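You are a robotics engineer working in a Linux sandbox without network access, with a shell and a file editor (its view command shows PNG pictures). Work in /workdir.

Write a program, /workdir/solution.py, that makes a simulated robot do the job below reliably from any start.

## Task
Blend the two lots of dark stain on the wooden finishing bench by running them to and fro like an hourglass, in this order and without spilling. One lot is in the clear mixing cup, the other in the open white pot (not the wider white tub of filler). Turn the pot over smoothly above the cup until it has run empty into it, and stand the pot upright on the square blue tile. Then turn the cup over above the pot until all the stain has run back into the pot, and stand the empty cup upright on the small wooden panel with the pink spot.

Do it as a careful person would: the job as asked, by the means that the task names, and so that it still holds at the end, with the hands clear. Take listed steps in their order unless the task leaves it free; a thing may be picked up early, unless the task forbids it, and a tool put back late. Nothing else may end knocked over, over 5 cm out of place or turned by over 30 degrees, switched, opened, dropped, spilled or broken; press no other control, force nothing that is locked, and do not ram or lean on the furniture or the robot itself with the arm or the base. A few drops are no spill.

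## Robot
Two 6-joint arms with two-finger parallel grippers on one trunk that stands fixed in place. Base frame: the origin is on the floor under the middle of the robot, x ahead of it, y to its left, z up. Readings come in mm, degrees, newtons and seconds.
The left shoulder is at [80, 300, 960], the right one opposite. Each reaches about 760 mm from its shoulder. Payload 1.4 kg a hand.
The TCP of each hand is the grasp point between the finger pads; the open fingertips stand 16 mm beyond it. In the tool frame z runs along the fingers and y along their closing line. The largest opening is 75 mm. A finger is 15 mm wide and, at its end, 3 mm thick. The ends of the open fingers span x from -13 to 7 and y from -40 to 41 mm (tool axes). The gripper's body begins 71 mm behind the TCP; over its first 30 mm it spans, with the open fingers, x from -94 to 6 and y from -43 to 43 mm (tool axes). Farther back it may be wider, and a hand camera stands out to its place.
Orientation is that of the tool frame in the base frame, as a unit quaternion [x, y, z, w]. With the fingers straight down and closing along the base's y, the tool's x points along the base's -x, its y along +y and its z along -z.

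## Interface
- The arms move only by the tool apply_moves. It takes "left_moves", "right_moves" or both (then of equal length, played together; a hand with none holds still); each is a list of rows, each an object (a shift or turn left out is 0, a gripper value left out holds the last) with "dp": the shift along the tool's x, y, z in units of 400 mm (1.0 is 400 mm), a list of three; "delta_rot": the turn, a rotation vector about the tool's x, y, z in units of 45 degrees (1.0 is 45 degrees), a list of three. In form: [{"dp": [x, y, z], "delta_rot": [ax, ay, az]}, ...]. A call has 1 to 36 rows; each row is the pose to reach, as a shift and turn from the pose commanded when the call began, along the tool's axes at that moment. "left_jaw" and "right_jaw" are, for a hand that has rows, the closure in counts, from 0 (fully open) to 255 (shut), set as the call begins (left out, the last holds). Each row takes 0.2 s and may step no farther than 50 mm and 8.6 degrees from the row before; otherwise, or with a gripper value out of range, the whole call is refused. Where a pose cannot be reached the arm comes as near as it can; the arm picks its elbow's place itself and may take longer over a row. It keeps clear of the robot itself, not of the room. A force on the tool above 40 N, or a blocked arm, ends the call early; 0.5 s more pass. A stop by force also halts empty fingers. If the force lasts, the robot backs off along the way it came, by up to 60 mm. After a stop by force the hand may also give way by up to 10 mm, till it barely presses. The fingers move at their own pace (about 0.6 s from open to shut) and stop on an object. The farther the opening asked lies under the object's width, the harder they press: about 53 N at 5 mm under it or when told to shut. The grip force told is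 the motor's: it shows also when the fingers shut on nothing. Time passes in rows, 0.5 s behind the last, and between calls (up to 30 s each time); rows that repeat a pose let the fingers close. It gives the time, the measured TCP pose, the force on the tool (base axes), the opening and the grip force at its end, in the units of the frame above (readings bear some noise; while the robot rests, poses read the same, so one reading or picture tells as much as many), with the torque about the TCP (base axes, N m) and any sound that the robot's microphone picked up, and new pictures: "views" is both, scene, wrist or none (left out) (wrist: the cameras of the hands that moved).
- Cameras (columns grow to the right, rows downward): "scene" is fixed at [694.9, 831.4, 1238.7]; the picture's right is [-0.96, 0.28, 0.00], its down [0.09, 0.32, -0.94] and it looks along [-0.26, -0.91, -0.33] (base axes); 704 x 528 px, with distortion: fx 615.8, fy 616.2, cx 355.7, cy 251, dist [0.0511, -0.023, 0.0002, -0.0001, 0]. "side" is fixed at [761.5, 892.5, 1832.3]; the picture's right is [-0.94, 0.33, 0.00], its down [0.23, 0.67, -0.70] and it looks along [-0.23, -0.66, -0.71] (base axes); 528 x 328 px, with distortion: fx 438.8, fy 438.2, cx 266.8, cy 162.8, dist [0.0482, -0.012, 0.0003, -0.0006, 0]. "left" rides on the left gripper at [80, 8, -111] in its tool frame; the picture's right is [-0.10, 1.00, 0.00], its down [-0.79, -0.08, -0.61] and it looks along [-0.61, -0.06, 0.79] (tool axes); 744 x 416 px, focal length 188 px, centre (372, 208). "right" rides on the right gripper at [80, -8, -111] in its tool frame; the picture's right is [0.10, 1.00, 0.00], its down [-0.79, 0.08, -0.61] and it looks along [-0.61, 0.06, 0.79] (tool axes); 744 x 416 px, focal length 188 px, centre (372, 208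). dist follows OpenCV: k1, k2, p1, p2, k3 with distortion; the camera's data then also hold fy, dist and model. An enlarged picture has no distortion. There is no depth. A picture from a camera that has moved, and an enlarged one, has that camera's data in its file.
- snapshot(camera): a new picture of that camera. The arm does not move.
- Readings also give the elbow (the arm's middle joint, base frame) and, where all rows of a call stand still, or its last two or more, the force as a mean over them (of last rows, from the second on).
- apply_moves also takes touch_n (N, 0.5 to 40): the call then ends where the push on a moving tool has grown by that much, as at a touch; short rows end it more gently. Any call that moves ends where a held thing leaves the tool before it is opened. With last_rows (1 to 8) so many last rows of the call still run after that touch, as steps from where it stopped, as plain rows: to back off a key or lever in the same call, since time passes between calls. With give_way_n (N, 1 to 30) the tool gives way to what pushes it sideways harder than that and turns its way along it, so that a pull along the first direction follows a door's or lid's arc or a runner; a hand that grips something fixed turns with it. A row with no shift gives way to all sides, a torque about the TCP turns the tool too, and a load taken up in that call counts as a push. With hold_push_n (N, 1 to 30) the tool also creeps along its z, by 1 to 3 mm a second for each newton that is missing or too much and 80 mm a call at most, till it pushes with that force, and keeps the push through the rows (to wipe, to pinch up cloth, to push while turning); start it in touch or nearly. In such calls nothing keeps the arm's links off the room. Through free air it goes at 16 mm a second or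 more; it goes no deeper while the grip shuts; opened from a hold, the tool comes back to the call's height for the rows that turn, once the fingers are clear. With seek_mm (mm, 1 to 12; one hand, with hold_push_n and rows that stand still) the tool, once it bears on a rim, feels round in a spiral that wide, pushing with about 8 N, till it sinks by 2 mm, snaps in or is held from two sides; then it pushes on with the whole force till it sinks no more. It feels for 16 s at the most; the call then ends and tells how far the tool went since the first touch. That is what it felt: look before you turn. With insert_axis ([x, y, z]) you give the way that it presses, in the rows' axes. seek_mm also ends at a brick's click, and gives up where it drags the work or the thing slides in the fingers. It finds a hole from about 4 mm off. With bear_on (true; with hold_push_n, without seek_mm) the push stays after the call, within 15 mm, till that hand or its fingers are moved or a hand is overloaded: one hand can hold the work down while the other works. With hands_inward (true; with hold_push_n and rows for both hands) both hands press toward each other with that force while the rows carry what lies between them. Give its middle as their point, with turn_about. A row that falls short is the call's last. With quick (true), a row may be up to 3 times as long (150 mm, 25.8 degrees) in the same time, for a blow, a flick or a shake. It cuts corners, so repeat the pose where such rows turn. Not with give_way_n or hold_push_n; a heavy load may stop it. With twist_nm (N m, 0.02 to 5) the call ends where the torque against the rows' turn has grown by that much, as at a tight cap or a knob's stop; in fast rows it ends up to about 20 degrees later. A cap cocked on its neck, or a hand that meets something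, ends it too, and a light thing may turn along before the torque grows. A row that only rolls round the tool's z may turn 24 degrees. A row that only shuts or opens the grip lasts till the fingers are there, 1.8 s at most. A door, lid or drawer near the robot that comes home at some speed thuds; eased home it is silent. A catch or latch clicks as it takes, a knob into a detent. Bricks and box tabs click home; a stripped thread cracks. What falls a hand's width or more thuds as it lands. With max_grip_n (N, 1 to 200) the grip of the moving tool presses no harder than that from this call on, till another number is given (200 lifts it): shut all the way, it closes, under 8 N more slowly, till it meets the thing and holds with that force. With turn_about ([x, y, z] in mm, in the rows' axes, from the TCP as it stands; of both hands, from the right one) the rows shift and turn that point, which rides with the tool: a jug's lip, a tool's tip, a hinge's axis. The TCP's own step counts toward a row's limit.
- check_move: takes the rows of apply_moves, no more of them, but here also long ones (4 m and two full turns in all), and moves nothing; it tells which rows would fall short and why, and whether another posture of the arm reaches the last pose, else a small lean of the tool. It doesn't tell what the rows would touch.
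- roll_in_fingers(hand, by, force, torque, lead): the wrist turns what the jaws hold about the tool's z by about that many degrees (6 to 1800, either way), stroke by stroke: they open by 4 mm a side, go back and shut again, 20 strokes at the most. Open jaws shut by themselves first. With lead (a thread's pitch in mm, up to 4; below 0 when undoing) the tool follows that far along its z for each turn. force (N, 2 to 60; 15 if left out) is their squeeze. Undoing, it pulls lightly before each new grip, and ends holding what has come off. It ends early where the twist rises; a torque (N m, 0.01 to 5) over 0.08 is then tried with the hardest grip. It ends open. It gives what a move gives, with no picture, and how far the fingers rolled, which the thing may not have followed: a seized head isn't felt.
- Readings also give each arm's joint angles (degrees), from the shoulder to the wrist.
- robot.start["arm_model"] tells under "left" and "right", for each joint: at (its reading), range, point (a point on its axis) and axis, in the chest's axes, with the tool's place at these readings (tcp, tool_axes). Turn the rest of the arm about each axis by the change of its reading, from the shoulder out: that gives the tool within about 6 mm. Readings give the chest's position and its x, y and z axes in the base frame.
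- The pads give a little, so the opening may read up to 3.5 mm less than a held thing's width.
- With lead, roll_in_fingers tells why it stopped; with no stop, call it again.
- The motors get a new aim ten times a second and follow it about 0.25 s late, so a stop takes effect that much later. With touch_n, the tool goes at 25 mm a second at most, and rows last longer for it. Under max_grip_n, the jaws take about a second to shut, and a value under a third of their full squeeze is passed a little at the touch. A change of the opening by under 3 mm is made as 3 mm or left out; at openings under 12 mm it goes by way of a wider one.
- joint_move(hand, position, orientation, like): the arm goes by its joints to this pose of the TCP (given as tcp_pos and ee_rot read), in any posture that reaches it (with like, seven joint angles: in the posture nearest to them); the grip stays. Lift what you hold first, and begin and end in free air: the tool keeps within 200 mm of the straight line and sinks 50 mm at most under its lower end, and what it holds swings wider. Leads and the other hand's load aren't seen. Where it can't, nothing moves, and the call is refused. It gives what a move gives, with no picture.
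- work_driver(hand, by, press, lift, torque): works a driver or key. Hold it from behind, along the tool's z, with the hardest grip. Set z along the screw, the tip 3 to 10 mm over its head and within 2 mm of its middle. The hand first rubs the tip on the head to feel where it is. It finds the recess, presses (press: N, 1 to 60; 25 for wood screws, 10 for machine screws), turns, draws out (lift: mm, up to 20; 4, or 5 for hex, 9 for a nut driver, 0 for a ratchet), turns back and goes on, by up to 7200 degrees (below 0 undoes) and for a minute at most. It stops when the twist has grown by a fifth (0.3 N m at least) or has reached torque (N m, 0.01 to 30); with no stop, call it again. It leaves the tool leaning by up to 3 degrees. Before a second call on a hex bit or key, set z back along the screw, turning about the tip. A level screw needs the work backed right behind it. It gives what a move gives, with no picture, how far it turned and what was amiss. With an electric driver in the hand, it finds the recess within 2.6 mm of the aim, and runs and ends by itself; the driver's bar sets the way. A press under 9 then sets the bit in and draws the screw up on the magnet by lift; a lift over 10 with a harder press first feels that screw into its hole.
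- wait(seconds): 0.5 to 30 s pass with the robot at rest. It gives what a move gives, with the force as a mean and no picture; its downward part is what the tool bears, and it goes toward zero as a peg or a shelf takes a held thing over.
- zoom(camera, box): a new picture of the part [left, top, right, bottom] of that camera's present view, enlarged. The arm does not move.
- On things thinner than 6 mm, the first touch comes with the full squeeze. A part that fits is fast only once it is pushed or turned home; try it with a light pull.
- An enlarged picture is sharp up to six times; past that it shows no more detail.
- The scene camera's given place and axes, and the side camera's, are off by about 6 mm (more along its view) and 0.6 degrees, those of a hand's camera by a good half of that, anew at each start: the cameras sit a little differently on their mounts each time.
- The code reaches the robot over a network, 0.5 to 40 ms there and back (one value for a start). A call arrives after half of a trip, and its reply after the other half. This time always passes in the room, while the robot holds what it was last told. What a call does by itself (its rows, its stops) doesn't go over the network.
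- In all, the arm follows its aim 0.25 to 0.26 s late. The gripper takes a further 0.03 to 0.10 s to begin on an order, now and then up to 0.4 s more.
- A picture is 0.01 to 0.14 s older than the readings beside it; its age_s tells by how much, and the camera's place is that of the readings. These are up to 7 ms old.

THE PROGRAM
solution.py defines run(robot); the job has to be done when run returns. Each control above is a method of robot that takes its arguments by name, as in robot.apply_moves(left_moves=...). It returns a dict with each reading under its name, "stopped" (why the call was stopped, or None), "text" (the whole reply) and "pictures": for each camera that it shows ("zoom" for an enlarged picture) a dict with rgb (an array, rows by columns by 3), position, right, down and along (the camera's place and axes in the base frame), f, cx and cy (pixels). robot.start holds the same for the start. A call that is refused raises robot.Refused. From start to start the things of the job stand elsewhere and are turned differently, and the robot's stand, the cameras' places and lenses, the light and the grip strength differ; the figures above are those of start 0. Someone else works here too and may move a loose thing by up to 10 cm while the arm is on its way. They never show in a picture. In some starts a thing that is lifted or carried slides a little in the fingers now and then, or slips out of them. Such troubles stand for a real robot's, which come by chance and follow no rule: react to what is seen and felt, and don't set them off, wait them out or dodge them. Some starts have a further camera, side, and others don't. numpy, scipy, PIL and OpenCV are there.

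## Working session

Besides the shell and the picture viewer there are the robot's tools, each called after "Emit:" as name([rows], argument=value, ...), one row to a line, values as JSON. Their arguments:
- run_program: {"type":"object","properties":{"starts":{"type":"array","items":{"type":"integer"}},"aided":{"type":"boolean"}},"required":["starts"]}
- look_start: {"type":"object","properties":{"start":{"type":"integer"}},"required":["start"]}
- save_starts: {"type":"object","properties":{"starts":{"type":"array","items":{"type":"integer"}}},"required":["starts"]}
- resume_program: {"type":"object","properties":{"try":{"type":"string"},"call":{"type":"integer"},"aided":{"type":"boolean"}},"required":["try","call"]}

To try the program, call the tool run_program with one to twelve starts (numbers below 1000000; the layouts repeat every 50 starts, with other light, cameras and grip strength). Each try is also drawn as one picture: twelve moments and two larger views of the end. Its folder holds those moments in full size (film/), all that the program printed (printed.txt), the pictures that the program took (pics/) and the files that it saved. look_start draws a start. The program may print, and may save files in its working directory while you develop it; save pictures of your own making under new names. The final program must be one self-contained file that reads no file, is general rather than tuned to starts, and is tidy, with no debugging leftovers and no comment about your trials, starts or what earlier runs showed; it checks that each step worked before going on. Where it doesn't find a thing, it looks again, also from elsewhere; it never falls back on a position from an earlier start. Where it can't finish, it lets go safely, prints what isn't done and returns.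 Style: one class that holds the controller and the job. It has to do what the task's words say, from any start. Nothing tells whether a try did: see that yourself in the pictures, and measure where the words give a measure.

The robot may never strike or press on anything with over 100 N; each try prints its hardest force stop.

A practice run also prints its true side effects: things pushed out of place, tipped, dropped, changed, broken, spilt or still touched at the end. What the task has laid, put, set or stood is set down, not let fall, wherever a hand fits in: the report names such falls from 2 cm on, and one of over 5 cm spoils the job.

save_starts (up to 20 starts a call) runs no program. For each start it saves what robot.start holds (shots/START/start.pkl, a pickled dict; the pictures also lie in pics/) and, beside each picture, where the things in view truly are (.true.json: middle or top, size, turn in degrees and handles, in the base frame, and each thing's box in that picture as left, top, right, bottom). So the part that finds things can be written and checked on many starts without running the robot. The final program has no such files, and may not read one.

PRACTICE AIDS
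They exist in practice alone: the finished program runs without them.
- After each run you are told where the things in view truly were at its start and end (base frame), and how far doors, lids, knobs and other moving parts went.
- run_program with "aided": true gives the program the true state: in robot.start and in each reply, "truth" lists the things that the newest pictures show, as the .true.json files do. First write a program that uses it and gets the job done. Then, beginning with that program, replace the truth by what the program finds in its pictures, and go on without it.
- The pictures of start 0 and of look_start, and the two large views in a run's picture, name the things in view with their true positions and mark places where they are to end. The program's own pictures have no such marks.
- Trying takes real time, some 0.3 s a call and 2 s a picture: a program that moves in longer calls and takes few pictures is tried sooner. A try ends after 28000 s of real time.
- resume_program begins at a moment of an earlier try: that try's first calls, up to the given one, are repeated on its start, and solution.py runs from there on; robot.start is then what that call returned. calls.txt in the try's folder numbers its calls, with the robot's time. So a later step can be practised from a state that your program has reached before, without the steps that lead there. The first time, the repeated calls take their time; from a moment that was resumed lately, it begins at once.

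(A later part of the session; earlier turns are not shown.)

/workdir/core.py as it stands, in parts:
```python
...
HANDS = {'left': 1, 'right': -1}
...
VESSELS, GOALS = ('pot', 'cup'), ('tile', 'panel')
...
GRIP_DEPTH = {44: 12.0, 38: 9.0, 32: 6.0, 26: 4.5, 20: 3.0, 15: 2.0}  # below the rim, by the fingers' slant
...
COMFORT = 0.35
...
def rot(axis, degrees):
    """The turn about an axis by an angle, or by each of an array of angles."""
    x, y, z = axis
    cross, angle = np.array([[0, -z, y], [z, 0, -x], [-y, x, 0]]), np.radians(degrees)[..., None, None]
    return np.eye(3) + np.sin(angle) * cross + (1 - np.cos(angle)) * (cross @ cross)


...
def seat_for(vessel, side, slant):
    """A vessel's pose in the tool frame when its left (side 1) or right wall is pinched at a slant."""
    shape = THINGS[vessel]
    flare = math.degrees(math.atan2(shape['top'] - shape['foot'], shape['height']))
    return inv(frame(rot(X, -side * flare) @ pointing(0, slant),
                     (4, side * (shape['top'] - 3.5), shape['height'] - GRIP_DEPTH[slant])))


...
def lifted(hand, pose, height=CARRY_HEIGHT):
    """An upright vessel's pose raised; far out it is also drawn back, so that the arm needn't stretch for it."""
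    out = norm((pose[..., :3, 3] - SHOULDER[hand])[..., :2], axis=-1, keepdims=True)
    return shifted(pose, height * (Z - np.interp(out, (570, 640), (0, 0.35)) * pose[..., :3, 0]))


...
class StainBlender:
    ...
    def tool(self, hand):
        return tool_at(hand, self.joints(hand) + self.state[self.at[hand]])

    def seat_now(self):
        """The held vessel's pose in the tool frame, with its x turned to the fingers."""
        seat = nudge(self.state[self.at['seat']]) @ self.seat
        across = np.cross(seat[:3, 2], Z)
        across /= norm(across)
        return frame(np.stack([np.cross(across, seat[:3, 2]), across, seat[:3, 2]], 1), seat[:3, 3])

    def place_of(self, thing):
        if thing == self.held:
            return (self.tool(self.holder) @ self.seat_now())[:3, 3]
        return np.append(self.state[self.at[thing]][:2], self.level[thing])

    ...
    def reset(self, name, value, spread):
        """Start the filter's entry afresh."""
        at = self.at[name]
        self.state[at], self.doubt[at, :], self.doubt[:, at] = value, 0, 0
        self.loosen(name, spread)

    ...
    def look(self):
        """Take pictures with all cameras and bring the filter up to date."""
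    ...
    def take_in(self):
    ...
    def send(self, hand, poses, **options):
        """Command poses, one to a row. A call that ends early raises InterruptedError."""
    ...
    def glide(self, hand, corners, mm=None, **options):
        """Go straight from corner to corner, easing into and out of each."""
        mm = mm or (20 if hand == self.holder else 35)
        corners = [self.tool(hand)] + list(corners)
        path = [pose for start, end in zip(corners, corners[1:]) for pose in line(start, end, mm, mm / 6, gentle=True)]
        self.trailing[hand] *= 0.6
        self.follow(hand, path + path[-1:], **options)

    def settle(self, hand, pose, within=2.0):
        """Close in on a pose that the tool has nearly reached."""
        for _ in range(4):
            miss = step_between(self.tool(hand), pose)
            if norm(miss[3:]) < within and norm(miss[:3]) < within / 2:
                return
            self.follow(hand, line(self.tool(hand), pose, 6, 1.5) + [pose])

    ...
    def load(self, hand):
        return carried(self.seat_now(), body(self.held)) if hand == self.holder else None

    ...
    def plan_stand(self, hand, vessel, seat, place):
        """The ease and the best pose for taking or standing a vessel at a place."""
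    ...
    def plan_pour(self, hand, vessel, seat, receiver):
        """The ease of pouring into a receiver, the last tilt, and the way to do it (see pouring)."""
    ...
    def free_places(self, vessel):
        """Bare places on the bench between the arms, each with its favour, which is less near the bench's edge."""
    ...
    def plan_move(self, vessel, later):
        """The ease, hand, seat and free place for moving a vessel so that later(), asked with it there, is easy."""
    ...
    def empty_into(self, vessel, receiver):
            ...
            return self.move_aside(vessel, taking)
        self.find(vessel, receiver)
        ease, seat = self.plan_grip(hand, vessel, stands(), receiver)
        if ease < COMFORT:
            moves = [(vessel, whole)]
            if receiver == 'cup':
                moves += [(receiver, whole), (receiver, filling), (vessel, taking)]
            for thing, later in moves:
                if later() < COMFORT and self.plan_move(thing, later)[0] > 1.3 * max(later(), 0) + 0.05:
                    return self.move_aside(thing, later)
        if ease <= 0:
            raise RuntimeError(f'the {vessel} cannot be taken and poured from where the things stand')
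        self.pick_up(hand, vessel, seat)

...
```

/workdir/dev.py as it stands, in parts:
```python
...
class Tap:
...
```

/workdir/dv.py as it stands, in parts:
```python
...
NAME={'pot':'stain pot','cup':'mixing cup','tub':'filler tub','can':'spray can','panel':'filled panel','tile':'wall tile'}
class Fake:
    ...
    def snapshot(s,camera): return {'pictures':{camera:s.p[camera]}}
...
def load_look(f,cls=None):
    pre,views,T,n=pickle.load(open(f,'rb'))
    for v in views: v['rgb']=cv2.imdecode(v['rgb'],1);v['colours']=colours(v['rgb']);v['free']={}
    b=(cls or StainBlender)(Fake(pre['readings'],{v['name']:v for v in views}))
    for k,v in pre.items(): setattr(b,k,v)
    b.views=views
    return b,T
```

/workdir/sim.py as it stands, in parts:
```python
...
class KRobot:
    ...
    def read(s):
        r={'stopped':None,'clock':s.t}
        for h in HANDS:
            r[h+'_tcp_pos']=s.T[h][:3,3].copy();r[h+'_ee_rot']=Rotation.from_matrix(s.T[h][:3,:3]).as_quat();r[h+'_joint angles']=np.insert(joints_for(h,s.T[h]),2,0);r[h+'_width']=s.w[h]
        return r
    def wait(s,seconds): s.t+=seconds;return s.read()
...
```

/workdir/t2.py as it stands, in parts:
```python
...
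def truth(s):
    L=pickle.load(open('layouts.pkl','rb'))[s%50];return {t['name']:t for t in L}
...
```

```bash
cd /workdir && python3 - <<'E'
from dv import *
b,T=load_look('runs/015_start29/look01.pkl');b.take_in()
b.front=min(b.place_of(t)[0] for t in b.level if t not in GOALS)
print({t:b.place_of(t) for t in b.level},b.front,b.state[:12])
for v in VESSELS:
    print(v,[(p[:2].round(),round(f,2)) for p,f in b.free_places(v)])
    for h in HANDS:
        print(h,[(s,sd,round(b.plan_stand(h,v,seat_for(v,sd,s),b.place_of(v))[0],2)) for s in GRIP_DEPTH for sd in (1,-1)])
print('fill',[(s,sd,round(b.plan_pour('right','pot',seat_for('pot',sd,s),'cup')[0],2)) for s in GRIP_DEPTH for sd in (1,-1)])
E
```

```text
{'tub': array([645.7, 453.7, 850. ]), 'can': array([ 614.2, -327.6,  853. ]), 'pot': array([612.6,  19.9, 850. ]), 'cup': array([750.6,  25.4, 850. ]), 'tile': array([ 582.6, -217.5,  850. ]), 'panel': array([670.9, 268.1, 868. ])} 612.6315240949505 [ 0.6 -0.1 -0.4 -1.1  0.6 -0.9  1.1  0.1 -0.2  0.7  1.1  1.3]
pot [(array([613.,   0.]), 1.0), (array([613., -40.]), 0.98), (array([613.,  40.]), 0.97), (array([613.,  80.]), 0.95), (array([613., -80.]), 0.94), (array([653., -80.]), 0.93), (array([613., 120.]), 0.91), (array([653., -40.]), 0.9), (array([653.,  80.]), 0.88), (array([653., 120.]), 0.86), (array([ 653., -120.]), 0.85), (array([ 693., -100.]), 0.83)]
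left [(44, 1, np.float64(0.71)), (44, -1, np.float64(0.71)), (38, 1, np.float64(1.0)), (38, -1, np.float64(1.0)), (32, 1, np.float64(1.0)), (32, -1, np.float64(1.0)), (26, 1, np.float64(1.0)), (26, -1, np.float64(1.0)), (20, 1, np.float64(1.0)), (20, -1, np.float64(1.0)), (15, 1, np.float64(1.0)), (15, -1, np.float64(1.0))]
right [(44, 1, np.float64(0.31)), (44, -1, np.float64(0.31)), (38, 1, np.float64(0.97)), (38, -1, np.float64(0.97)), (32, 1, np.float64(1.0)), (32, -1, np.float64(1.0)), (26, 1, np.float64(1.0)), (26, -1, np.float64(1.0)), (20, 1, np.float64(1.0)), (20, -1, np.float64(1.0)), (15, 1, np.float64(1.0)), (15, -1, np.float64(1.0))]
cup [(array([ 613., -100.]), 1.0), (array([ 653., -100.]), 0.98), (array([613., 140.]), 0.97), (array([ 693., -100.]), 0.95), (array([753.,   0.]), 0.54), (array([693., -60.]), 0.93), (array([733., -60.]), 0.91), (array([673., 120.]), 0.9), (array([753.,  40.]), 0.88), (array([ 733., -100.]), 0.86), (array([ 673., -140.]), 0.85), (array([713., 100.]), 0.83)]
left [(44, 1, np.float64(-0.07)), (44, -1, np.float64(-0.07)), (38, 1, np.float64(-0.07)), (38, -1, np.float64(-0.07)), (32, 1, np.float64(-0.07)), (32, -1, np.float64(-0.07)), (26, 1, np.float64(-0.07)), (26, -1, np.float64(-0.08)), (20, 1, np.float64(-0.07)), (20, -1, np.float64(-0.08)), (15, 1, np.float64(0.23)), (15, -1, np.float64(-0.08))]
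right [(44, 1, np.float64(-0.07)), (44, -1, np.float64(-0.07)), (38, 1, np.float64(-0.07)), (38, -1, np.float64(-0.07)), (32, 1, np.float64(-0.08)), (32, -1, np.float64(-0.07)), (26, 1, np.float64(-0.08)), (26, -1, np.float64(-0.07)), (20, 1, np.float64(-0.08)), (20, -1, np.float64(-0.07)), (15, 1, np.float64(-0.08)), (15, -1, np.float64(-0.07))]
fill [(44, 1, np.float64(-0.07)), (44, -1, np.float64(-0.07)), (38, 1, np.float64(-0.07)), (38, -1, np.float64(-0.07)), (32, 1, np.float64(-0.07)), (32, -1, np.float64(-0.07)), (26, 1, np.float64(-0.07)), (26, -1, np.float64(-0.07)), (20, 1, np.float64(-0.07)), (20, -1, np.float64(-0.07)), (15, 1, np.float64(-0.07)), (15, -1, np.float64(-0.07))]
```

```bash
cd /workdir && tail -18 runs/015_start22/log.txt | cut -c1-190; echo; sed -n 8,24p runs/015_start31/log.txt | cut -c1-190; echo; sed -n 8,20p runs/015_start16/log.txt | cut -c1-190
```

```text
[217 231s] look 29 pot [1 3] 1/5/5/8 | *cup [0 4 0] t1/0 w6.2 seat[-1 -1 0 -1 -1 -2] 6/6/6/0 | tile [1 3] 1/6/3/4 | panel [0 3] 10/5/9/9 st0
[220 236s] letgo [566.    2.1 851.2]
[228 242s] look 30 pot [1 3] 4/8/7/8 | cup [1 4] 5/7/6/1 | tile [1 3] 1/5/3/4 | panel [0 3] 10/7/9/9 st0
[228 242s] PICK left cup side 1 slant 44 at [565.7   1.6 850. ]
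[235 251s] look 31 pot [2 3] 5/6/7/8 | cup [1 3] 7/5/6/1 | tile [1 3] 2/5/3/4 | panel [0 2] 0/4/9/7 st0
[241 255s] look 32 pot [2 3] 5/6/6/8 | cup [1 3] 4/7/5/2 | tile [1 3] 3/5/5/4 | panel [0 3] 0/4/9/0 st0
[241 255s] PICK left cup side 1 slant 44 at [521.9 -52.7 850. ]
[247 260s] look 33 pot [2 3] 4/6/9/8 | cup [1 3] 8/7/5/2 | tile [1 3] 0/5/5/4 | panel [0 2] 0/4/9/7 st0
[253 264s] look 34 pot [2 3] 4/6/9/8 | cup [1 3] 5/7/5/2 | tile [1 3] 1/5/5/4 | panel [0 3] 0/5/9/0 st0
[265 275s] look 35 pot [2 3] 0/6/8/8 | *cup [1 3 -2] t2/3 w6.7 seat[1 1 -2 0 3 1] 6/7/5/3 | tile [1 3] 1/5/5/4 | panel [-1 3] 0/4/9/7 st0
[271 279s] look 36 pot [2 3] 0/6/8/8 | *cup [0 3 -2] t0/1 w6.7 seat[0 1 -2 0 3 2] 6/8/4/4 | tile [1 3] 0/5/5/4 | panel [-1 3] 0/5/9/3 st0
[271 279s] SET panel None
[277 288s] look 37 pot [1 4] 0/6/6/8 | *cup [-3 4 0] t2/2 w6.7 seat[2 1 -1 0 2 -1] 6/5/6/4 | tile [0 4] 0/5/3/4 | panel [-2 4] 9/5/9/8 st0
[283 292s] look 38 pot [1 4] 0/6/8/8 | *cup [-2 3 1] t0/0 w6.7 seat[2 1 -1 0 2 -1] 5/4/5/5 | tile [0 4] 0/5/3/4 | panel [-2 4] 2/0/0/0 st0
[286 297s] letgo [558.3 310.4 869.2]
[294 303s] look 39 pot [1 3] 7/6/9/8 | cup [-2 2] 5/4/5/3 | tile [1 3] 5/5/5/4 | panel [-2 3] 0/0/0/0 st0
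[300 308s] look 40 pot [1 3] 7/6/9/8 | cup [-2 2] 5/4/5/3 | tile [1 3] 3/5/5/4 | panel [-2 3] 0/0/0/0 st0
The stain is blended; the pot stands on the tile and the cup on the panel.

[39 41s] look 6 pot [10 1] 0/7/8/1 | *cup [10 1 1] t0/1 w5.7 seat[2 -1 -1 0 1 -1] 5/8/6/4 | tile [10 0] 5/8/4/0 | panel [10 1] 3/4/9/7 st10
[46 46s] look 7 pot [11 1] 0/7/9/0 | *cup [11 2 1] t1/1 w5.7 seat[2 -1 -1 -1 1 -1] 5/7/6/4 | tile [10 0] 4/8/4/0 | panel [11 1] 10/3/10/6 st19
[52 53s] letgo [568.9  38.5 851.7]
[60 59s] look 8 pot [11 1] 5/7/8/4 | cup [12 1] 8/7/8/6 | tile [10 0] 6/8/3/0 | panel [11 1] 10/4/9/7 st21
[60 59s] PICK right pot side -1 slant 32 at [645.8 -60.  850. ]
[67 68s] look 9 pot [13 1] 3/8/9/3 | cup [13 1] 8/8/8/4 | tile [13 1] 6/6/4/0 | panel [12 1] 8/8/9/7 st24
[73 71s] look 10 pot [13 0] 3/5/8/3 | cup [13 0] 7/3/8/4 | tile [13 1] 6/-1/4/0 | panel [12 0] 8/0/9/7 st17
[82 79s] look 11 *pot [13 1 0] t2/2 w4.9 seat[1 0 2 5 0 6] 2/5/7/3 | cup [12 -1] 7/2/8/3 | tile [12 1] 6/4/4/0 | panel [12 0] 8/0/9/7 st19
[88 84s] look 12 *pot [12 0 0] t1/1 w4.9 seat[1 1 2 5 0 6] 4/6/7/3 | cup [12 -1] 7/2/8/3 | tile [13 1] 5/1/5/0 | panel [12 0] 8/0/9/7 st22
[88 84s] POUR cup (np.float64(0.8200000000000001), np.float64(114.0), array([ 29.5, -28. ,  21.6,   0. ]))
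[95 89s] look 13 *pot [12 0 -1] t1/1 w4.5 seat[2 -1 3 6 0 8] 4/7/7/3 | cup [13 -1] 7/1/7/4 | tile [13 1] 4/0/7/0 | panel [12 0] 8/1/10/7 st23
[103 96s] look 14 *pot [12 1 -1] t24/24 w4.5 seat[2 -1 3 6 0 8] 4/8/5/3 | cup [13 -1] 7/5/7/4 | tile [14 1] 5/0/7/0 | panel [12 0] 8/5/9/6 st23
[110 109s] look 15 *pot [13 5 0] t114/114 w4.3 seat[2 0 4 7 0 8] 0/5/8/4 | cup [12 0] 0/2/8/3 | tile [13 2] 0/8/7/0 | panel [12 1] 9/0/9/7 st50
[116 117s] look 16 *pot [11 1 -2] t1/2 w4.3 seat[2 0 4 7 0 9] 5/7/8/3 | cup [12 0] 7/1/8/4 | tile [13 2] 5/0/8/0 | panel [12 1] 8/1/9/7 st44
[116 117s] SET tile None
[122 126s] look 17 *pot [12 3 -2] t1/2 w4.3 seat[2 -1 4 7 0 9] 4/5/6/1 | cup [13 0] 7/0/8/3 | tile [14 2] 7/1/7/1 | panel [12 2] 8/0/9/7 st46
[130 132s] look 18 *pot [14 2 -2] t1/1 w4.3 seat[2 -1 4 8 0 10] 5/6/6/2 | cup [13 1] 7/0/8/3 | tile [14 2] 4/2/5/1 | panel [13 2] 8/0/9/7 st46

[40 45s] look 6 pot [-2 3] 5/7/3/6 | *cup [-1 2 1] t2/1 w6.0 seat[1 -2 -2 -1 4 0] 6/6/6/4 | tile [-2 2] 3/8/5/7 | panel [0 2] 9/4/10/4 st18
[47 50s] look 7 pot [-2 3] 6/7/2/6 | *cup [-1 2 0] t1/1 w6.0 seat[1 -2 -2 -1 4 1] 6/4/5/3 | tile [-2 3] 3/8/5/7 | panel [0 2] 10/3/10/4 st23
[54 58s] letgo [612.3 159.4 852.1]
[62 64s] look 8 pot [-1 3] 9/7/5/7 | cup [0 1] 8/4/7/3 | tile [-2 3] 4/8/5/7 | panel [0 2] 10/3/10/7 st22
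[62 64s] PICK right pot side -1 slant 15 at [611.6  48.5 850. ]
[69 79s] look 9 pot [0 2] 7/9/5/6 | cup [0 0] 6/6/7/4 | tile [-1 2] 4/10/5/8 | panel [0 1] 8/7/10/7 st25
[75 83s] look 10 pot [-1 2] 7/4/5/4 | cup [0 -1] 6/3/7/4 | tile [-2 2] 4/0/5/7 | panel [0 1] 7/0/10/8 st19
[86 93s] look 11 *pot [-3 1 -1] t3/4 w4.8 seat[6 -3 2 -1 2 7] 5/5/5/4 | cup [-2 -2] 6/2/6/3 | tile [-3 0] 2/4/5/8 | panel [-1 0] 7/-1/10/7 st14
[92 98s] look 12 *pot [-2 1 0] t1/1 w4.8 seat[7 -3 2 -2 2 8] 6/6/7/4 | cup [-2 -2] 6/3/8/4 | tile [-3 1] 3/0/6/8 | panel [-1 0] 8/3/10/8 st27
[92 98s] POUR cup (np.float64(0.4603251655427001), np.float64(110.0), array([36.2,  0. , 50. ,  0. ]))
[99 103s] look 13 *pot [-2 1 0] t1/1 w4.8 seat[6 -4 3 -1 1 8] 5/6/8/3 | cup [-2 -2] 7/1/8/3 | tile [-3 1] 6/0/6/8 | panel [-1 0] 7/2/10/7 st29
[106 109s] look 14 *pot [-2 0 0] t23/23 w4.8 seat[6 -4 3 -1 2 8] 3/6/8/4 | cup [-1 -2] 8/3/8/0 | tile [-3 0] 8/0/4/7 | panel [-1 0] 7/0/10/5 st27
[116 125s] look 15 *pot [-2 -1 -1] t110/110 w4.8 seat[5 -3 3 -2 1 7] 1/3/7/8 | cup [-2 -1] 3/3/8/4 | tile [-3 0] 0/0/6/7 | panel [-1 1] 8/0/10/0 st56
```

```bash
cd /workdir && python3 - <<'E'
s=open('core.py').read()
def rep(a,b,n=1):
    global s
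    assert s.count(a)==n,(s.count(a),a)
    s=s.replace(a,b)
rep('''                if later() < COMFORT and self.plan_move(thing, later)[0] > 1.3 * max(later(), 0) + 0.05:
''','''                now = later()
                if now < COMFORT and self.plan_move(thing, later)[0] > (1.3 * now + 0.05 if now > 0 else 0):
''')
open('core.py','w').write(s)
E
cat > exp2.py <<'E'
from dev import *
def run(robot):
    P=json.load(open('/workdir/exp2.json'))
    b,T=load_look(P['look']);b.take_in();tap=Tap(robot);b.robot=tap
    hand,v='right','cup';place=b.place_of(v)
    slant=P['slant'];core.GRIP_DEPTH[slant]=P.get('depth',GRIP_DEPTH[slant]);seat=seat_for(v,P['side'],slant)
    pose=b.plan_stand(hand,v,seat,place)[1]
    b.settle(hand,lifted(hand,pose,42)@inv(seat),3.0);b.glide(hand,[pose@inv(seat)],mm=10);b.settle(hand,pose@inv(seat))
    b.send(hand,[b.command[hand]]*8,right_jaw=255,max_grip_n=P['force'])
    b.held,b.holder,b.seat=v,hand,inv(b.tool(hand))@pose;b.reset('seat',0,(3,)*6);b.look()
    t0=dict(tap.truth[NAME[v]]);w=b.readings[hand+'_width'];F=b.readings[hand+'_grasp_force'];z0=b.tool(hand)[2,3]
    try: b.glide(hand,[lifted(hand,pose)@inv(b.seat_now())],mm=12);print('held')
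    except InterruptedError as e: pass
    tap.wait(seconds=2);tap.snapshot(camera='scene');t1=tap.truth[NAME[v]]
    print(P,'w',w,'F',F,'dz %.0f'%(b.tool(hand)[2,3]-z0),'moved',rot(Z,-math.degrees(math.atan2(pose[1,0],pose[0,0])))@(np.array(t1['centre'])-t0['centre']),'tilt',t1['tilt'])
E
echo '{"look":"/workdir/runs/015_start28/look28.pkl","slant":26,"side":-1,"force":200}' > exp2.json
cat > solution.py <<'E'
import sys; sys.path.insert(0,'/workdir')
from exp2 import run
E
sed -n 212,226p runs/015_start28/calls.txt | cut -c1-150; grep -n "look 2[0-9]" runs/015_start31/log.txt | cut -c1-60
```

```text
212 228.3 s snapshot
213 228.3 s snapshot
214 228.4 s snapshot
215 228.4 s snapshot
216 230.5 s apply_moves
217 232.7 s apply_moves
218 234.4 s apply_moves
219 235.4 s wait
220 235.4 s snapshot
221 235.4 s snapshot
222 235.4 s snapshot
223 235.4 s snapshot
224 238.7 s apply_moves
225 240.4 s apply_moves
226 242.3 s apply_moves
28:[152 153s] look 20 pot [14 1] 6/5/7/3 | cup [14 2] 7/8/8/
29:[158 156s] look 21 pot [14 1] 4/1/7/0 | cup [14 2] 8/6/8/
30:[166 163s] look 22 pot [14 1] 2/2/7/1 | *cup [14 2 1] t2/
34:[175 173s] look 23 pot [14 1] 5/5/7/3 | cup [14 1] 8/8/8/
36:[181 176s] look 24 pot [14 1] 5/5/7/3 | cup [14 1] 8/8/8/
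37:[187 180s] look 25 pot [14 2] 4/2/7/0 | cup [14 2] 8/6/8/
38:[195 187s] look 26 pot [14 2] 2/2/7/0 | *cup [15 2 1] t2/
39:[201 192s] look 27 pot [15 2] 3/2/7/0 | *cup [14 2 0] t1/
41:[208 201s] look 28 pot [14 1] 7/2/7/3 | *cup [13 1 0] t3/
42:[215 207s] look 29 pot [14 2] 7/4/7/4 | *cup [13 3 0] t22
```

Emit:
resume_program(try="015_start28", call=215, aided=true)

```text
start 28: the program ran to its end; ended at 242 s after 11 calls; force stops 0; side effects: none; picture: runs/016_start28/film.png
truly, at the start (base frame, mm): stain pot middle [589.0, -61.0, 900.0], turned 160.0 degrees; mixing cup middle [743.0, 144.0, 895.0], turned 2.0 degrees; wall tile middle [715.0, -208.0, 853.0], turned 44.0 degrees; filled panel middle [582.0, 186.0, 859.0], turned -99.0 degrees; spray can middle [610.0, -380.0, 933.0], turned 90.0 degrees; filler tub middle [641.0, 400.0, 900.0], turned -90.0 degrees; spray can button middle [610.0, -380.0, 1027.0], slid to -0.0 (shut 0.0, open 4.0); sanding drawer middle [694.0, -190.0, 663.0], slid to 0.0 (shut 0.0, open 360.0); mixer speed dial middle [710.0, 555.0, 905.0], turned to 0.0 degrees (shut 0.0, open 160.0); painted slat middle [801.0, 360.0, 860.0], turned -90.0 degrees
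truly, at the end (base frame, mm): stain pot middle [722.0, -207.0, 907.0], turned -176.0 degrees; mixing cup middle [611.0, -214.0, 895.0], turned -48.0 degrees; wall tile middle [715.0, -208.0, 853.0], turned 44.0 degrees; filled panel middle [582.0, 186.0, 859.0], turned -99.0 degrees; spray can button middle [610.0, -380.0, 1027.0], slid to -0.0 (shut 0.0, open 4.0); spray can middle [610.0, -380.0, 933.0], turned 90.0 degrees; primer dish middle [881.0, -160.0, 873.0], turned -180.0 degrees; paint brush middle [890.0, -340.0, 858.0], turned 0.0 degrees; sanding drawer middle [694.0, -190.0, 663.0], slid to 0.0 (shut 0.0, open 360.0); filler tub middle [641.0, 400.0, 900.0], turned -90.0 degrees; oil dish middle [881.0, 0.0, 873.0], turned -180.0 degrees
truly, parts that move: spray can button slides from 0 (shut) to 4 (open) mm: -0 at the start, -0 to -0 on the way, -0 at the end; sanding drawer slides from 0 (shut) to 360 (open) mm: 0 at the start, 0 to 0 on the way, 0 at the end; mixer speed dial turns from 0 (shut) to 160 (open) degrees: 0 at the start, 0 to 0 on the way, 0 at the end; hood fan switch turns from 0 (shut) to 50 (open) degrees: -0 at the start, -0 to -0 on the way, -0 at the end
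  call 9 apply_moves STOPPED stopped in row 7 (right hand): the held thing left the tool; the commanded pose is now the measured one | clock: 239.2 left_tcp_pos: [402.6, 298.6, 1131.2] left_ee_rot: [0.243, 0.912, -0.079, 0.321] left_force: [-0.8, -0.1, 0.2] left_ft_torque: [-0.01, 0.01, 0.03] left_width: 37.0 left_grasp_force: 0.0 left_joint angles: [-6.4, 0.9, 0.0, 72.8, 73.2, 68.9, -29.9] left_elbow: [84.0, 302.9, 1224.0] right_t
{'look': '/workdir/runs/015_start28/look28.pkl', 'slant': 26, 'side': -1, 'force': 200} w 6.3 F 60.1 dz 69 moved [ 16.8 -31.6  -2. ] tilt 0
```

```bash
cd /workdir && python3 - <<'E'
s=open('exp2.py').read()
s=s.replace("P=json.load(open('/workdir/exp2.json'))","Q=json.load(open('/workdir/exp2.json'));P=Q.pop(0);json.dump(Q,open('/workdir/exp2.json','w'));sys.stdout=open('/workdir/exp2.out','a')")
s=s.replace("t1['tilt'])","t1['tilt'],flush=True)").replace("load_look(P['look'])","load_look('/workdir/runs/015_start28/look28.pkl')")
open('exp2.py','w').write(s)
import json
json.dump([dict(slant=26,side=-1,force=25),dict(slant=26,side=-1,force=14),dict(slant=26,side=-1,force=200,depth=8),dict(slant=26,side=-1,force=25,depth=8),dict(slant=26,side=-1,force=200,depth=1),dict(slant=26,side=-1,force=25,depth=1)],open('exp2.json','w'))
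E
rm -f exp2.out
```

```text
(no output)
```

Emit:
resume_program(try="015_start28", call=215, aided=true)

```text
start 28: the program ran to its end; ended at 243 s after 11 calls; force stops 0; side effects: measuring cup is still touched; picture: runs/017_start28/film.png
truly, at the start (base frame, mm): stain pot middle [589.0, -61.0, 900.0], turned 160.0 degrees; mixing cup middle [743.0, 144.0, 895.0], turned 2.0 degrees; wall tile middle [715.0, -208.0, 853.0], turned 44.0 degrees; filled panel middle [582.0, 186.0, 859.0], turned -99.0 degrees; spray can middle [610.0, -380.0, 933.0], turned 90.0 degrees; filler tub middle [641.0, 400.0, 900.0], turned -90.0 degrees; spray can button middle [610.0, -380.0, 1027.0], slid to -0.0 (shut 0.0, open 4.0); sanding drawer middle [694.0, -190.0, 663.0], slid to 0.0 (shut 0.0, open 360.0); mixer speed dial middle [710.0, 555.0, 905.0], turned to 0.0 degrees (shut 0.0, open 160.0); painted slat middle [801.0, 360.0, 860.0], turned -90.0 degrees
truly, at the end (base frame, mm): stain pot middle [721.0, -207.0, 907.0], turned -176.0 degrees; mixing cup middle [587.0, -187.0, 957.0], turned -40.0 degrees; wall tile middle [715.0, -208.0, 853.0], turned 44.0 degrees; filled panel middle [582.0, 186.0, 859.0], turned -99.0 degrees; spray can button middle [610.0, -380.0, 1027.0], slid to -0.0 (shut 0.0, open 4.0); spray can middle [610.0, -380.0, 933.0], turned 90.0 degrees; primer dish middle [881.0, -160.0, 873.0], turned -180.0 degrees; sanding drawer middle [694.0, -190.0, 663.0], slid to 0.0 (shut 0.0, open 360.0); paint brush middle [890.0, -340.0, 858.0], turned 0.0 degrees; filler tub middle [641.0, 400.0, 900.0], turned -90.0 degrees; oil dish middle [881.0, 0.0, 873.0], turned -180.0 degrees
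truly, parts that move: spray can button slides from 0 (shut) to 4 (open) mm: -0 at the start, -0 to -0 on the way, -0 at the end; sanding drawer slides from 0 (shut) to 360 (open) mm: 0 at the start, 0 to 0 on the way, 0 at the end; mixer speed dial turns from 0 (shut) to 160 (open) degrees: 0 at the start, 0 to 0 on the way, 0 at the end
```

Emit:
resume_program(try="015_start28", call=215, aided=true)

```text
start 28: the program ran to its end; ended at 243 s after 11 calls; force stops 0; side effects: measuring cup is still touched; picture: runs/018_start28/film.png
truly, at the start (base frame, mm): stain pot middle [589.0, -61.0, 900.0], turned 160.0 degrees; mixing cup middle [743.0, 144.0, 895.0], turned 2.0 degrees; wall tile middle [715.0, -208.0, 853.0], turned 44.0 degrees; filled panel middle [582.0, 186.0, 859.0], turned -99.0 degrees; spray can middle [610.0, -380.0, 933.0], turned 90.0 degrees; filler tub middle [641.0, 400.0, 900.0], turned -90.0 degrees; spray can button middle [610.0, -380.0, 1027.0], slid to -0.0 (shut 0.0, open 4.0); sanding drawer middle [694.0, -190.0, 663.0], slid to 0.0 (shut 0.0, open 360.0); mixer speed dial middle [710.0, 555.0, 905.0], turned to 0.0 degrees (shut 0.0, open 160.0); painted slat middle [801.0, 360.0, 860.0], turned -90.0 degrees
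truly, at the end (base frame, mm): stain pot middle [721.0, -207.0, 907.0], turned -176.0 degrees; mixing cup middle [587.0, -188.0, 956.0], turned -40.0 degrees; wall tile middle [715.0, -208.0, 853.0], turned 44.0 degrees; filled panel middle [582.0, 186.0, 859.0], turned -99.0 degrees; spray can button middle [610.0, -380.0, 1027.0], slid to -0.0 (shut 0.0, open 4.0); spray can middle [610.0, -380.0, 933.0], turned 90.0 degrees; primer dish middle [881.0, -160.0, 873.0], turned -180.0 degrees; sanding drawer middle [694.0, -190.0, 663.0], slid to 0.0 (shut 0.0, open 360.0); paint brush middle [890.0, -340.0, 858.0], turned 0.0 degrees; filler tub middle [641.0, 400.0, 900.0], turned -90.0 degrees; oil dish middle [881.0, 0.0, 873.0], turned -180.0 degrees
truly, parts that move: spray can button slides from 0 (shut) to 4 (open) mm: -0 at the start, -0 to -0 on the way, -0 at the end; sanding drawer slides from 0 (shut) to 360 (open) mm: 0 at the start, 0 to 0 on the way, 0 at the end; mixer speed dial turns from 0 (shut) to 160 (open) degrees: 0 at the start, 0 to 0 on the way, 0 at the end
```

```bash
cd /workdir && cat exp2.out exp2.json
```

```text
held
{'slant': 26, 'side': -1, 'force': 25} w 7.6 F 26.9 dz 62 moved [-0.9  1.1 61. ] tilt 1
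held
{'slant': 26, 'side': -1, 'force': 14} w 7.7 F 29.2 dz 62 moved [-1.   0.1 60. ] tilt 1
[{"slant": 26, "side": -1, "force": 200, "depth": 8}, {"slant": 26, "side": -1, "force": 25, "depth": 8}, {"slant": 26, "side": -1, "force": 200, "depth": 1}, {"slant": 26, "side": -1, "force": 25, "depth": 1}]
```

```bash
cd /workdir && python3 - <<'E'
s=open('exp2.py').read()
s=s.replace("try: b.glide(hand,[lifted(hand,pose)@inv(b.seat_now())],mm=12);print('held')","""try:
        b.glide(hand,[lifted(hand,pose)@inv(b.seat_now())],mm=12);print('held',b.readings[hand+'_width']);b.look()
        b.glide(hand,[lifted(hand,pose,130)@inv(b.seat_now())],mm=12);print('held high',b.readings[hand+'_width'])""")
s=s.replace("except InterruptedError as e: pass","except InterruptedError as e: print(str(e)[:18],end=' ')")
open('exp2.py','w').write(s)
import json
json.dump([dict(slant=26,side=-1,force=25),dict(slant=26,side=-1,force=200,depth=8)],open('exp2.json','w'))
E
rm -f exp2.out
```

```text
(no output)
```

Emit:
resume_program(try="015_start28", call=215, aided=true)

```text
start 28: the program ran to its end; ended at 247 s after 17 calls; force stops 0; side effects: measuring cup is still touched; picture: runs/019_start28/film.png
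truly, at the start (base frame, mm): stain pot middle [589.0, -61.0, 900.0], turned 160.0 degrees; mixing cup middle [743.0, 144.0, 895.0], turned 2.0 degrees; wall tile middle [715.0, -208.0, 853.0], turned 44.0 degrees; filled panel middle [582.0, 186.0, 859.0], turned -99.0 degrees; spray can middle [610.0, -380.0, 933.0], turned 90.0 degrees; filler tub middle [641.0, 400.0, 900.0], turned -90.0 degrees; spray can button middle [610.0, -380.0, 1027.0], slid to -0.0 (shut 0.0, open 4.0); sanding drawer middle [694.0, -190.0, 663.0], slid to 0.0 (shut 0.0, open 360.0); mixer speed dial middle [710.0, 555.0, 905.0], turned to 0.0 degrees (shut 0.0, open 160.0); painted slat middle [801.0, 360.0, 860.0], turned -90.0 degrees
truly, at the end (base frame, mm): stain pot middle [721.0, -207.0, 907.0], turned -176.0 degrees; mixing cup middle [585.0, -187.0, 1026.0], turned -41.0 degrees; wall tile middle [715.0, -208.0, 853.0], turned 44.0 degrees; filled panel middle [582.0, 186.0, 859.0], turned -99.0 degrees; spray can button middle [610.0, -380.0, 1027.0], slid to -0.0 (shut 0.0, open 4.0); spray can middle [610.0, -380.0, 933.0], turned 90.0 degrees; primer dish middle [881.0, -160.0, 873.0], turned -180.0 degrees; filler tub middle [641.0, 400.0, 900.0], turned -90.0 degrees; paint brush middle [890.0, -340.0, 858.0], turned 0.0 degrees; sanding drawer middle [694.0, -190.0, 663.0], slid to 0.0 (shut 0.0, open 360.0); oil dish middle [881.0, 0.0, 873.0], turned -180.0 degrees; hood fan switch middle [575.0, -530.0, 1378.0], turned to -0.0 degrees (shut 0.0, open 50.0)
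truly, parts that move: spray can button slides from 0 (shut) to 4 (open) mm: -0 at the start, -0 to -0 on the way, -0 at the end; sanding drawer slides from 0 (shut) to 360 (open) mm: 0 at the start, 0 to 0 on the way, 0 at the end; mixer speed dial turns from 0 (shut) to 160 (open) degrees: 0 at the start, 0 to 0 on the way, 0 at the end; hood fan switch turns from 0 (shut) to 50 (open) degrees: -0 at the start, -0 to -0 on the way, -0 at the end
```

Emit:
resume_program(try="015_start28", call=215, aided=true)

```text
start 28: the program ran to its end; ended at 242 s after 11 calls; force stops 0; side effects: measuring cup tipped; spilled 120 ml or g; something was spilt; picture: runs/020_start28/film.png
truly, at the start (base frame, mm): stain pot middle [589.0, -61.0, 900.0], turned 160.0 degrees; mixing cup middle [743.0, 144.0, 895.0], turned 2.0 degrees; wall tile middle [715.0, -208.0, 853.0], turned 44.0 degrees; filled panel middle [582.0, 186.0, 859.0], turned -99.0 degrees; spray can middle [610.0, -380.0, 933.0], turned 90.0 degrees; filler tub middle [641.0, 400.0, 900.0], turned -90.0 degrees; spray can button middle [610.0, -380.0, 1027.0], slid to -0.0 (shut 0.0, open 4.0); sanding drawer middle [694.0, -190.0, 663.0], slid to 0.0 (shut 0.0, open 360.0); mixer speed dial middle [710.0, 555.0, 905.0], turned to 0.0 degrees (shut 0.0, open 160.0); painted slat middle [801.0, 360.0, 860.0], turned -90.0 degrees
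truly, at the end (base frame, mm): stain pot middle [721.0, -207.0, 907.0], turned -176.0 degrees; mixing cup middle [568.0, -271.0, 39.0], turned 44.0 degrees; wall tile middle [715.0, -208.0, 853.0], turned 44.0 degrees; filled panel middle [582.0, 186.0, 859.0], turned -99.0 degrees; spray can button middle [610.0, -380.0, 1027.0], slid to -0.0 (shut 0.0, open 4.0); spray can middle [610.0, -380.0, 933.0], turned 90.0 degrees; primer dish middle [881.0, -160.0, 873.0], turned -180.0 degrees; paint brush middle [890.0, -340.0, 858.0], turned 0.0 degrees; sanding drawer middle [694.0, -190.0, 663.0], slid to 0.0 (shut 0.0, open 360.0); filler tub middle [641.0, 400.0, 900.0], turned -90.0 degrees; oil dish middle [881.0, 0.0, 873.0], turned -180.0 degrees
truly, parts that move: spray can button slides from 0 (shut) to 4 (open) mm: -0 at the start, -0 to -0 on the way, -0 at the end; sanding drawer slides from 0 (shut) to 360 (open) mm: 0 at the start, 0 to 0 on the way, 0 at the end; mixer speed dial turns from 0 (shut) to 160 (open) degrees: 0 at the start, 0 to 0 on the way, 0 at the end
```

```bash
cd /workdir && cut -c1-160 exp2.out
```

```text
held 6.9
held high 6.9
{'slant': 26, 'side': -1, 'force': 25} w 6.9 F 23.2 dz 133 moved [ -5.1  -0.3 129. ] tilt 1
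  call 9 apply_moves STOPPED stopped in row 7 (right hand): the held thing left the tool; the commanded pose is now the measured one | clock: 239.1 left_tcp_pos
stopped in row 7 (   call 10 ['heard: thud']
{'slant': 26, 'side': -1, 'force': 200, 'depth': 8} w 9.5 F 60.0 dz 74 moved [ -28.9  -77.8 -857. ] tilt 84
```

```bash
cd /workdir && for d in runs/014_start*; do echo $d; grep "^X" $d/log.txt | sed -E 's/side //; s/slant //; s/depth //; s/force /f/; s/stopped in //' | cut -c3-130; done
```

```text
runs/014_start0
pot 1 44 d 18 7.7 f200 F53 w5.2/-3,-2,6 w5.2 w4.8 w4.8 w4.8/-4,-5,7
pot -1 26 d 28 5.9 f28 F28 w5.7/3,-10,6 w5.7 w5.7 w5.7 w5.7/3,-10,6
pot -1 32 d 23 6.1 f16 F19 w6.3/2,-1,3 LOST row 7 (right hand):
pot -1 32 d 33 12.4 f16 F19 w8.4/-1,-4,-1 w8.4 w8.0 w7.1 w7.1/1,-10,2
pot 1 32 d 33 12.4 f16 F41 w6.3/-2,-5,4 w5.2 w4.6 w3.6 w3.6/-3,-18,15
pot -1 38 d 23 9.1 f28 F35 w6.3/1,-2,2 w5.7 w5.7 w5.7 w5.7/1,-6,3
pot 1 32 d 23 6.1 f16 F17 w7.3/-1,0,3 w7.1 w7.1 w7.1 w7.1/-1,0,3
pot -1 26 d 18 1.0 f28 F26 w5.7/2,-2,3 w5.7 w5.2 w2.1 w2.1/5,-10,10
pot -1 32 d 23 6.1 f200 F53 w6.5/3,-2,2 w6.3 w5.2 w5.2 w5.2/3,-8,4
pot -1 44 d 18 7.7 f28 F26 w4.6/2,-2,3 w4.6 w4.6 w4.6 w4.6/2,-2,2
cup -1 32 d 28 9.2 f16 F44 w6.3/-3,-4,-1 w6.3 w6.3 w6.3 w6.3/-3,-4,-1
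cup -1 32 d 28 9.2 f28 F33 w8.2/-3,-2,-2 w7.1 w7.1 w7.1 w7.1/-3,-5,-1
cup -1 26 d 18 1.0 f16 F23 w6.7/-1,-1,-1 w6.7 w6.7 w6.1 w6.1/0,-4,1
cup 1 32 d 23 6.1 f200 F52 w6.7/1,-1,-1 w6.7 w6.7 w6.7 w6.7/2,-2,-2
cup 1 38 d 18 5.2 f28 F28 w6.1/1,-2,0 w6.1 w6.1 w5.2 w5.2/1,-4,0
cup -1 32 d 23 6.1 f16 F18 w2.1/2,-2,8 w2.1 w2.1 w2.1 w2.1/3,-2,10
cup -1 32 d 33 12.4 f200 F53 w9.0/-3,-3,-2 w9.0 w9.0 w8.8 w8.8/-3,-3,-2
cup -1 32 d 28 9.2 f200 F53 w7.6/-3,-2,-2 w7.3 w7.3 w7.3 w7.3/-3,-2,-1
cup -1 38 d 18 5.2 f28 F25 w3.1/0,-2,6 LOST row 4 (left hand): 
runs/014_start11
pot -1 38 d 23 9.1 f16 F16 w7.0/1,0,0 w7.0 w6.1 w6.1 w6.1/2,-4,2
pot 1 26 d 18 1.0 f16 F14 w6.7/-1,0,2 w6.7 w5.2 w5.2 w5.2/-2,-2,5
pot -1 32 d 33 12.4 f28 F29 w7.5/1,-3,1 w7.5 w6.7 w6.7 w6.7/2,-7,3
pot 1 44 d 18 7.7 f200 F52 w5.2/0,-1,2 w5.2 w5.2 w4.6 w4.6/0,-3,3
pot 1 44 d 28 17.3 f16 F24 w7.8/2,0,1 w7.8 w6.1 w6.1 w6.1/0,-6,3
pot -1 38 d 28 13.0 f28 LOST row 6 (right hand):
pot 1 26 d 18 1.0 f200 F52 w5.5/-2,0,2 w4.6 w4.6 w4.6 w4.6/-3,-5,5
pot -1 38 d 23 9.1 f200 F52 w6.1/0,0,1 w6.1 w6.1 w6.1 w6.1/0,0,1
pot 1 26 d 28 5.9 f200 F52 w7.0/0,-1,1 w7.0 w7.0 w7.0 w7.0/-1,-1,1
pot -1 32 d 18 3.0 f200 LOST row 9 (right hand):
runs/014_start3
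pot -1 44 d 33 22.1 f28 F30 w8.8/0,0,1 w8.8 w8.8 w8.5 w8.5/-1,0,0
pot 1 44 d 18 7.7 f200 F56 w5.4/-2,-1,3 w5.4 w5.4 w5.4 w5.4/-2,-1,3
pot 1 32 d 23 6.1 f16 F29 w6.8/0,1,2 w6.8 w6.8 w6.8 w6.8/-1,1,2
pot 1 38 d 23 9.1 f200 F56 w5.4/0,0,2 w5.4 w5.4 w5.4 w5.4/-1,0,3
pot -1 44 d 28 17.3 f28 F38 w7.5/-1,0,1 w7.5 w7.5 w7.1 w7.1/-1,0,0
pot -1 38 d 33 16.9 f16 F29 w8.5/0,0,1 w8.5 w8.5 w8.5 w8.5/0,-1,1
pot -1 44 d 28 17.3 f200 F56 w6.1/0,1,2 w6.1 w6.1 w6.1 w6.1/0,0,1
pot -1 32 d 18 3.0 f28 F24 w5.8/2,-1,2 w5.8 w5.8 w5.8 w5.8/3,-1,3
pot 1 26 d 28 5.9 f16 F22 w7.1/-1,-1,2 w7.1 w7.1 w7.1 w7.1/-1,-1,1
pot -1 32 d 18 3.0 f28 F28 w5.8/1,0,2 w5.8 w5.8 w5.8 w5.8/1,0,2
cup 1 44 d 28 17.3 f16 F15 w7.1/2,0,-1 w6.8 w6.8 w6.8 w6.8/1,0,-1
cup 1 32 d 18 3.0 f200 F56 w5.4/0,0,0 w5.4 w5.4 w5.4 w5.4/0,1,0
cup 1 32 d 33 12.4 f200 F56 w7.5/2,-2,-3 w7.5 w7.5 w7.5 w7.5/2,-2,-2
cup 1 32 d 28 9.2 f200 F56 w6.8/1,-1,-2 w6.8 w6.8 w6.8 w6.8/2,0,-2
cup -1 38 d 23 9.1 f200 F56 w6.1/0,0,-1 w6.1 w6.1 w6.1 w6.1/1,1,1
cup 1 38 d 28 13.0 f200 F56 w7.1/2,-2,-3 w7.1 w7.1 w7.1 w7.1/2,-1,-3
cup -1 32 d 28 9.2 f16 F19 w7.8/-2,0,-2 w7.8 w7.8 w7.8 w7.8/-1,1,-1
cup -1 38 d 33 16.9 f200 F56 w8.5/-2,0,-1 w8.5 w8.2 w8.2 w8.2/-1,1,0
cup 1 44 d 23 12.5 f200 F56 w5.8/2,1,-2 w5.8 w5.8 w5.8 w5.8/1,1,-2
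cup -1 38 d 18 5.2 f200 F56 w5.4/0,0,1 w5.4 w5.4 w5.4 w5.4/1,1,2
runs/014_start7
pot -1 26 d 18 1.0 f28 LOST row 8 (right hand):
pot -1 44 d 28 17.3 f16 F31 w8.3/0,0,1 w8.3 w8.3 w7.5 w7.5/1,-2,2
pot 1 26 d 23 3.4 f16 F24 w6.9/-3,-1,3 w6.9 w6.2 w6.2 w6.2/-4,-4,4
pot 1 38 d 23 9.1 f200 F51 w6.2/-1,0,2 w5.5 w5.2 w5.2 w5.2/-2,-6,4
pot -1 26 d 18 1.0 f16 F18 w5.2/3,-1,4 w5.2 w5.2 w5.2 w5.2/3,-1,4
pot 1 44 d 33 22.1 f28 F32 w8.8/2,1,-1 w8.8 w8.8 w8.8 w8.8/2,1,-1
pot 1 44 d 23 12.5 f28 F39 w6.1/-1,0,2 w5.6 w5.6 w5.6 w5.6/-1,-3,3
pot 1 26 d 23 3.4 f16 F16 w5.5/-2,-1,2 LOST row 4 (right hand):
```

```bash
cd /workdir && python3 - <<'E'
import json
json.dump([dict(slant=26,side=-1,force=200,depth=1),dict(slant=26,side=-1,force=200,depth=2.5),dict(slant=26,side=-1,force=40),dict(slant=32,side=-1,force=200,depth=3)],open('exp2.json','w'))
E
rm -f exp2.out; for r in 016 017 020; do tail -n +216 runs/${r}_start28/calls.txt | tr '\n' ';'; echo; done
```

```text
216 230.4 s apply_moves;217 232.5 s apply_moves;218 235.1 s apply_moves;219 236.1 s wait;220 236.1 s snapshot;221 236.1 s snapshot;222 236.1 s snapshot;223 236.1 s snapshot;224 239.2 s apply_moves;225 241.7 s wait;226 241.7 s snapshot;
216 230.5 s apply_moves;217 232.6 s apply_moves;218 236.2 s apply_moves;219 237.2 s wait;220 237.2 s snapshot;221 237.2 s snapshot;222 237.2 s snapshot;223 237.2 s snapshot;224 240.4 s apply_moves;225 242.9 s wait;226 242.9 s snapshot;
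216 230.6 s apply_moves;217 232.7 s apply_moves;218 235.0 s apply_moves;219 236.0 s wait;220 236.0 s snapshot;221 236.0 s snapshot;222 236.0 s snapshot;223 236.1 s snapshot;224 239.1 s apply_moves;225 241.6 s wait;226 241.6 s snapshot;
```

Emit:
resume_program(try="015_start28", call=215, aided=true)

```text
start 28: the program ran to its end; ended at 246 s after 17 calls; force stops 0; side effects: measuring cup is still touched; picture: runs/021_start28/film.png
truly, at the start (base frame, mm): stain pot middle [589.0, -61.0, 900.0], turned 160.0 degrees; mixing cup middle [743.0, 144.0, 895.0], turned 2.0 degrees; wall tile middle [715.0, -208.0, 853.0], turned 44.0 degrees; filled panel middle [582.0, 186.0, 859.0], turned -99.0 degrees; spray can middle [610.0, -380.0, 933.0], turned 90.0 degrees; filler tub middle [641.0, 400.0, 900.0], turned -90.0 degrees; spray can button middle [610.0, -380.0, 1027.0], slid to -0.0 (shut 0.0, open 4.0); sanding drawer middle [694.0, -190.0, 663.0], slid to 0.0 (shut 0.0, open 360.0); mixer speed dial middle [710.0, 555.0, 905.0], turned to 0.0 degrees (shut 0.0, open 160.0); painted slat middle [801.0, 360.0, 860.0], turned -90.0 degrees
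truly, at the end (base frame, mm): stain pot middle [721.0, -207.0, 907.0], turned -176.0 degrees; mixing cup middle [585.0, -186.0, 1025.0], turned -43.0 degrees; wall tile middle [715.0, -208.0, 853.0], turned 44.0 degrees; filled panel middle [582.0, 186.0, 859.0], turned -99.0 degrees; spray can button middle [610.0, -380.0, 1027.0], slid to -0.0 (shut 0.0, open 4.0); spray can middle [610.0, -380.0, 933.0], turned 90.0 degrees; primer dish middle [881.0, -160.0, 873.0], turned -180.0 degrees; filler tub middle [641.0, 400.0, 900.0], turned -90.0 degrees; paint brush middle [890.0, -340.0, 858.0], turned 0.0 degrees; sanding drawer middle [694.0, -190.0, 663.0], slid to 0.0 (shut 0.0, open 360.0); oil dish middle [881.0, 0.0, 873.0], turned -180.0 degrees; hood fan switch middle [575.0, -530.0, 1378.0], turned to -0.0 degrees (shut 0.0, open 50.0)
truly, parts that move: spray can button slides from 0 (shut) to 4 (open) mm: -0 at the start, -0 to -0 on the way, -0 at the end; sanding drawer slides from 0 (shut) to 360 (open) mm: 0 at the start, 0 to 0 on the way, 0 at the end; mixer speed dial turns from 0 (shut) to 160 (open) degrees: 0 at the start, 0 to 0 on the way, 0 at the end; hood fan switch turns from 0 (shut) to 50 (open) degrees: -0 at the start, -0 to -0 on the way, -0 at the end
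```

Emit:
resume_program(try="015_start28", call=215, aided=true)

```text
start 28: the program ran to its end; ended at 246 s after 17 calls; force stops 0; side effects: measuring cup is still touched; picture: runs/022_start28/film.png
truly, at the start (base frame, mm): stain pot middle [589.0, -61.0, 900.0], turned 160.0 degrees; mixing cup middle [743.0, 144.0, 895.0], turned 2.0 degrees; wall tile middle [715.0, -208.0, 853.0], turned 44.0 degrees; filled panel middle [582.0, 186.0, 859.0], turned -99.0 degrees; spray can middle [610.0, -380.0, 933.0], turned 90.0 degrees; filler tub middle [641.0, 400.0, 900.0], turned -90.0 degrees; spray can button middle [610.0, -380.0, 1027.0], slid to -0.0 (shut 0.0, open 4.0); sanding drawer middle [694.0, -190.0, 663.0], slid to 0.0 (shut 0.0, open 360.0); mixer speed dial middle [710.0, 555.0, 905.0], turned to 0.0 degrees (shut 0.0, open 160.0); painted slat middle [801.0, 360.0, 860.0], turned -90.0 degrees
truly, at the end (base frame, mm): stain pot middle [721.0, -207.0, 907.0], turned -176.0 degrees; mixing cup middle [586.0, -186.0, 1025.0], turned -41.0 degrees; wall tile middle [715.0, -208.0, 853.0], turned 44.0 degrees; filled panel middle [582.0, 186.0, 859.0], turned -99.0 degrees; spray can button middle [610.0, -380.0, 1027.0], slid to -0.0 (shut 0.0, open 4.0); spray can middle [610.0, -380.0, 933.0], turned 90.0 degrees; primer dish middle [881.0, -160.0, 873.0], turned -180.0 degrees; filler tub middle [641.0, 400.0, 900.0], turned -90.0 degrees; paint brush middle [890.0, -340.0, 858.0], turned 0.0 degrees; sanding drawer middle [694.0, -190.0, 663.0], slid to 0.0 (shut 0.0, open 360.0); oil dish middle [881.0, 0.0, 873.0], turned -180.0 degrees; hood fan switch middle [575.0, -530.0, 1378.0], turned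 to -0.0 degrees (shut 0.0, open 50.0)
truly, parts that move: spray can button slides from 0 (shut) to 4 (open) mm: -0 at the start, -0 to -0 on the way, -0 at the end; sanding drawer slides from 0 (shut) to 360 (open) mm: 0 at the start, 0 to 0 on the way, 0 at the end; mixer speed dial turns from 0 (shut) to 160 (open) degrees: 0 at the start, 0 to 0 on the way, 0 at the end; hood fan switch turns from 0 (shut) to 50 (open) degrees: -0 at the start, -0 to -0 on the way, -0 at the end
```

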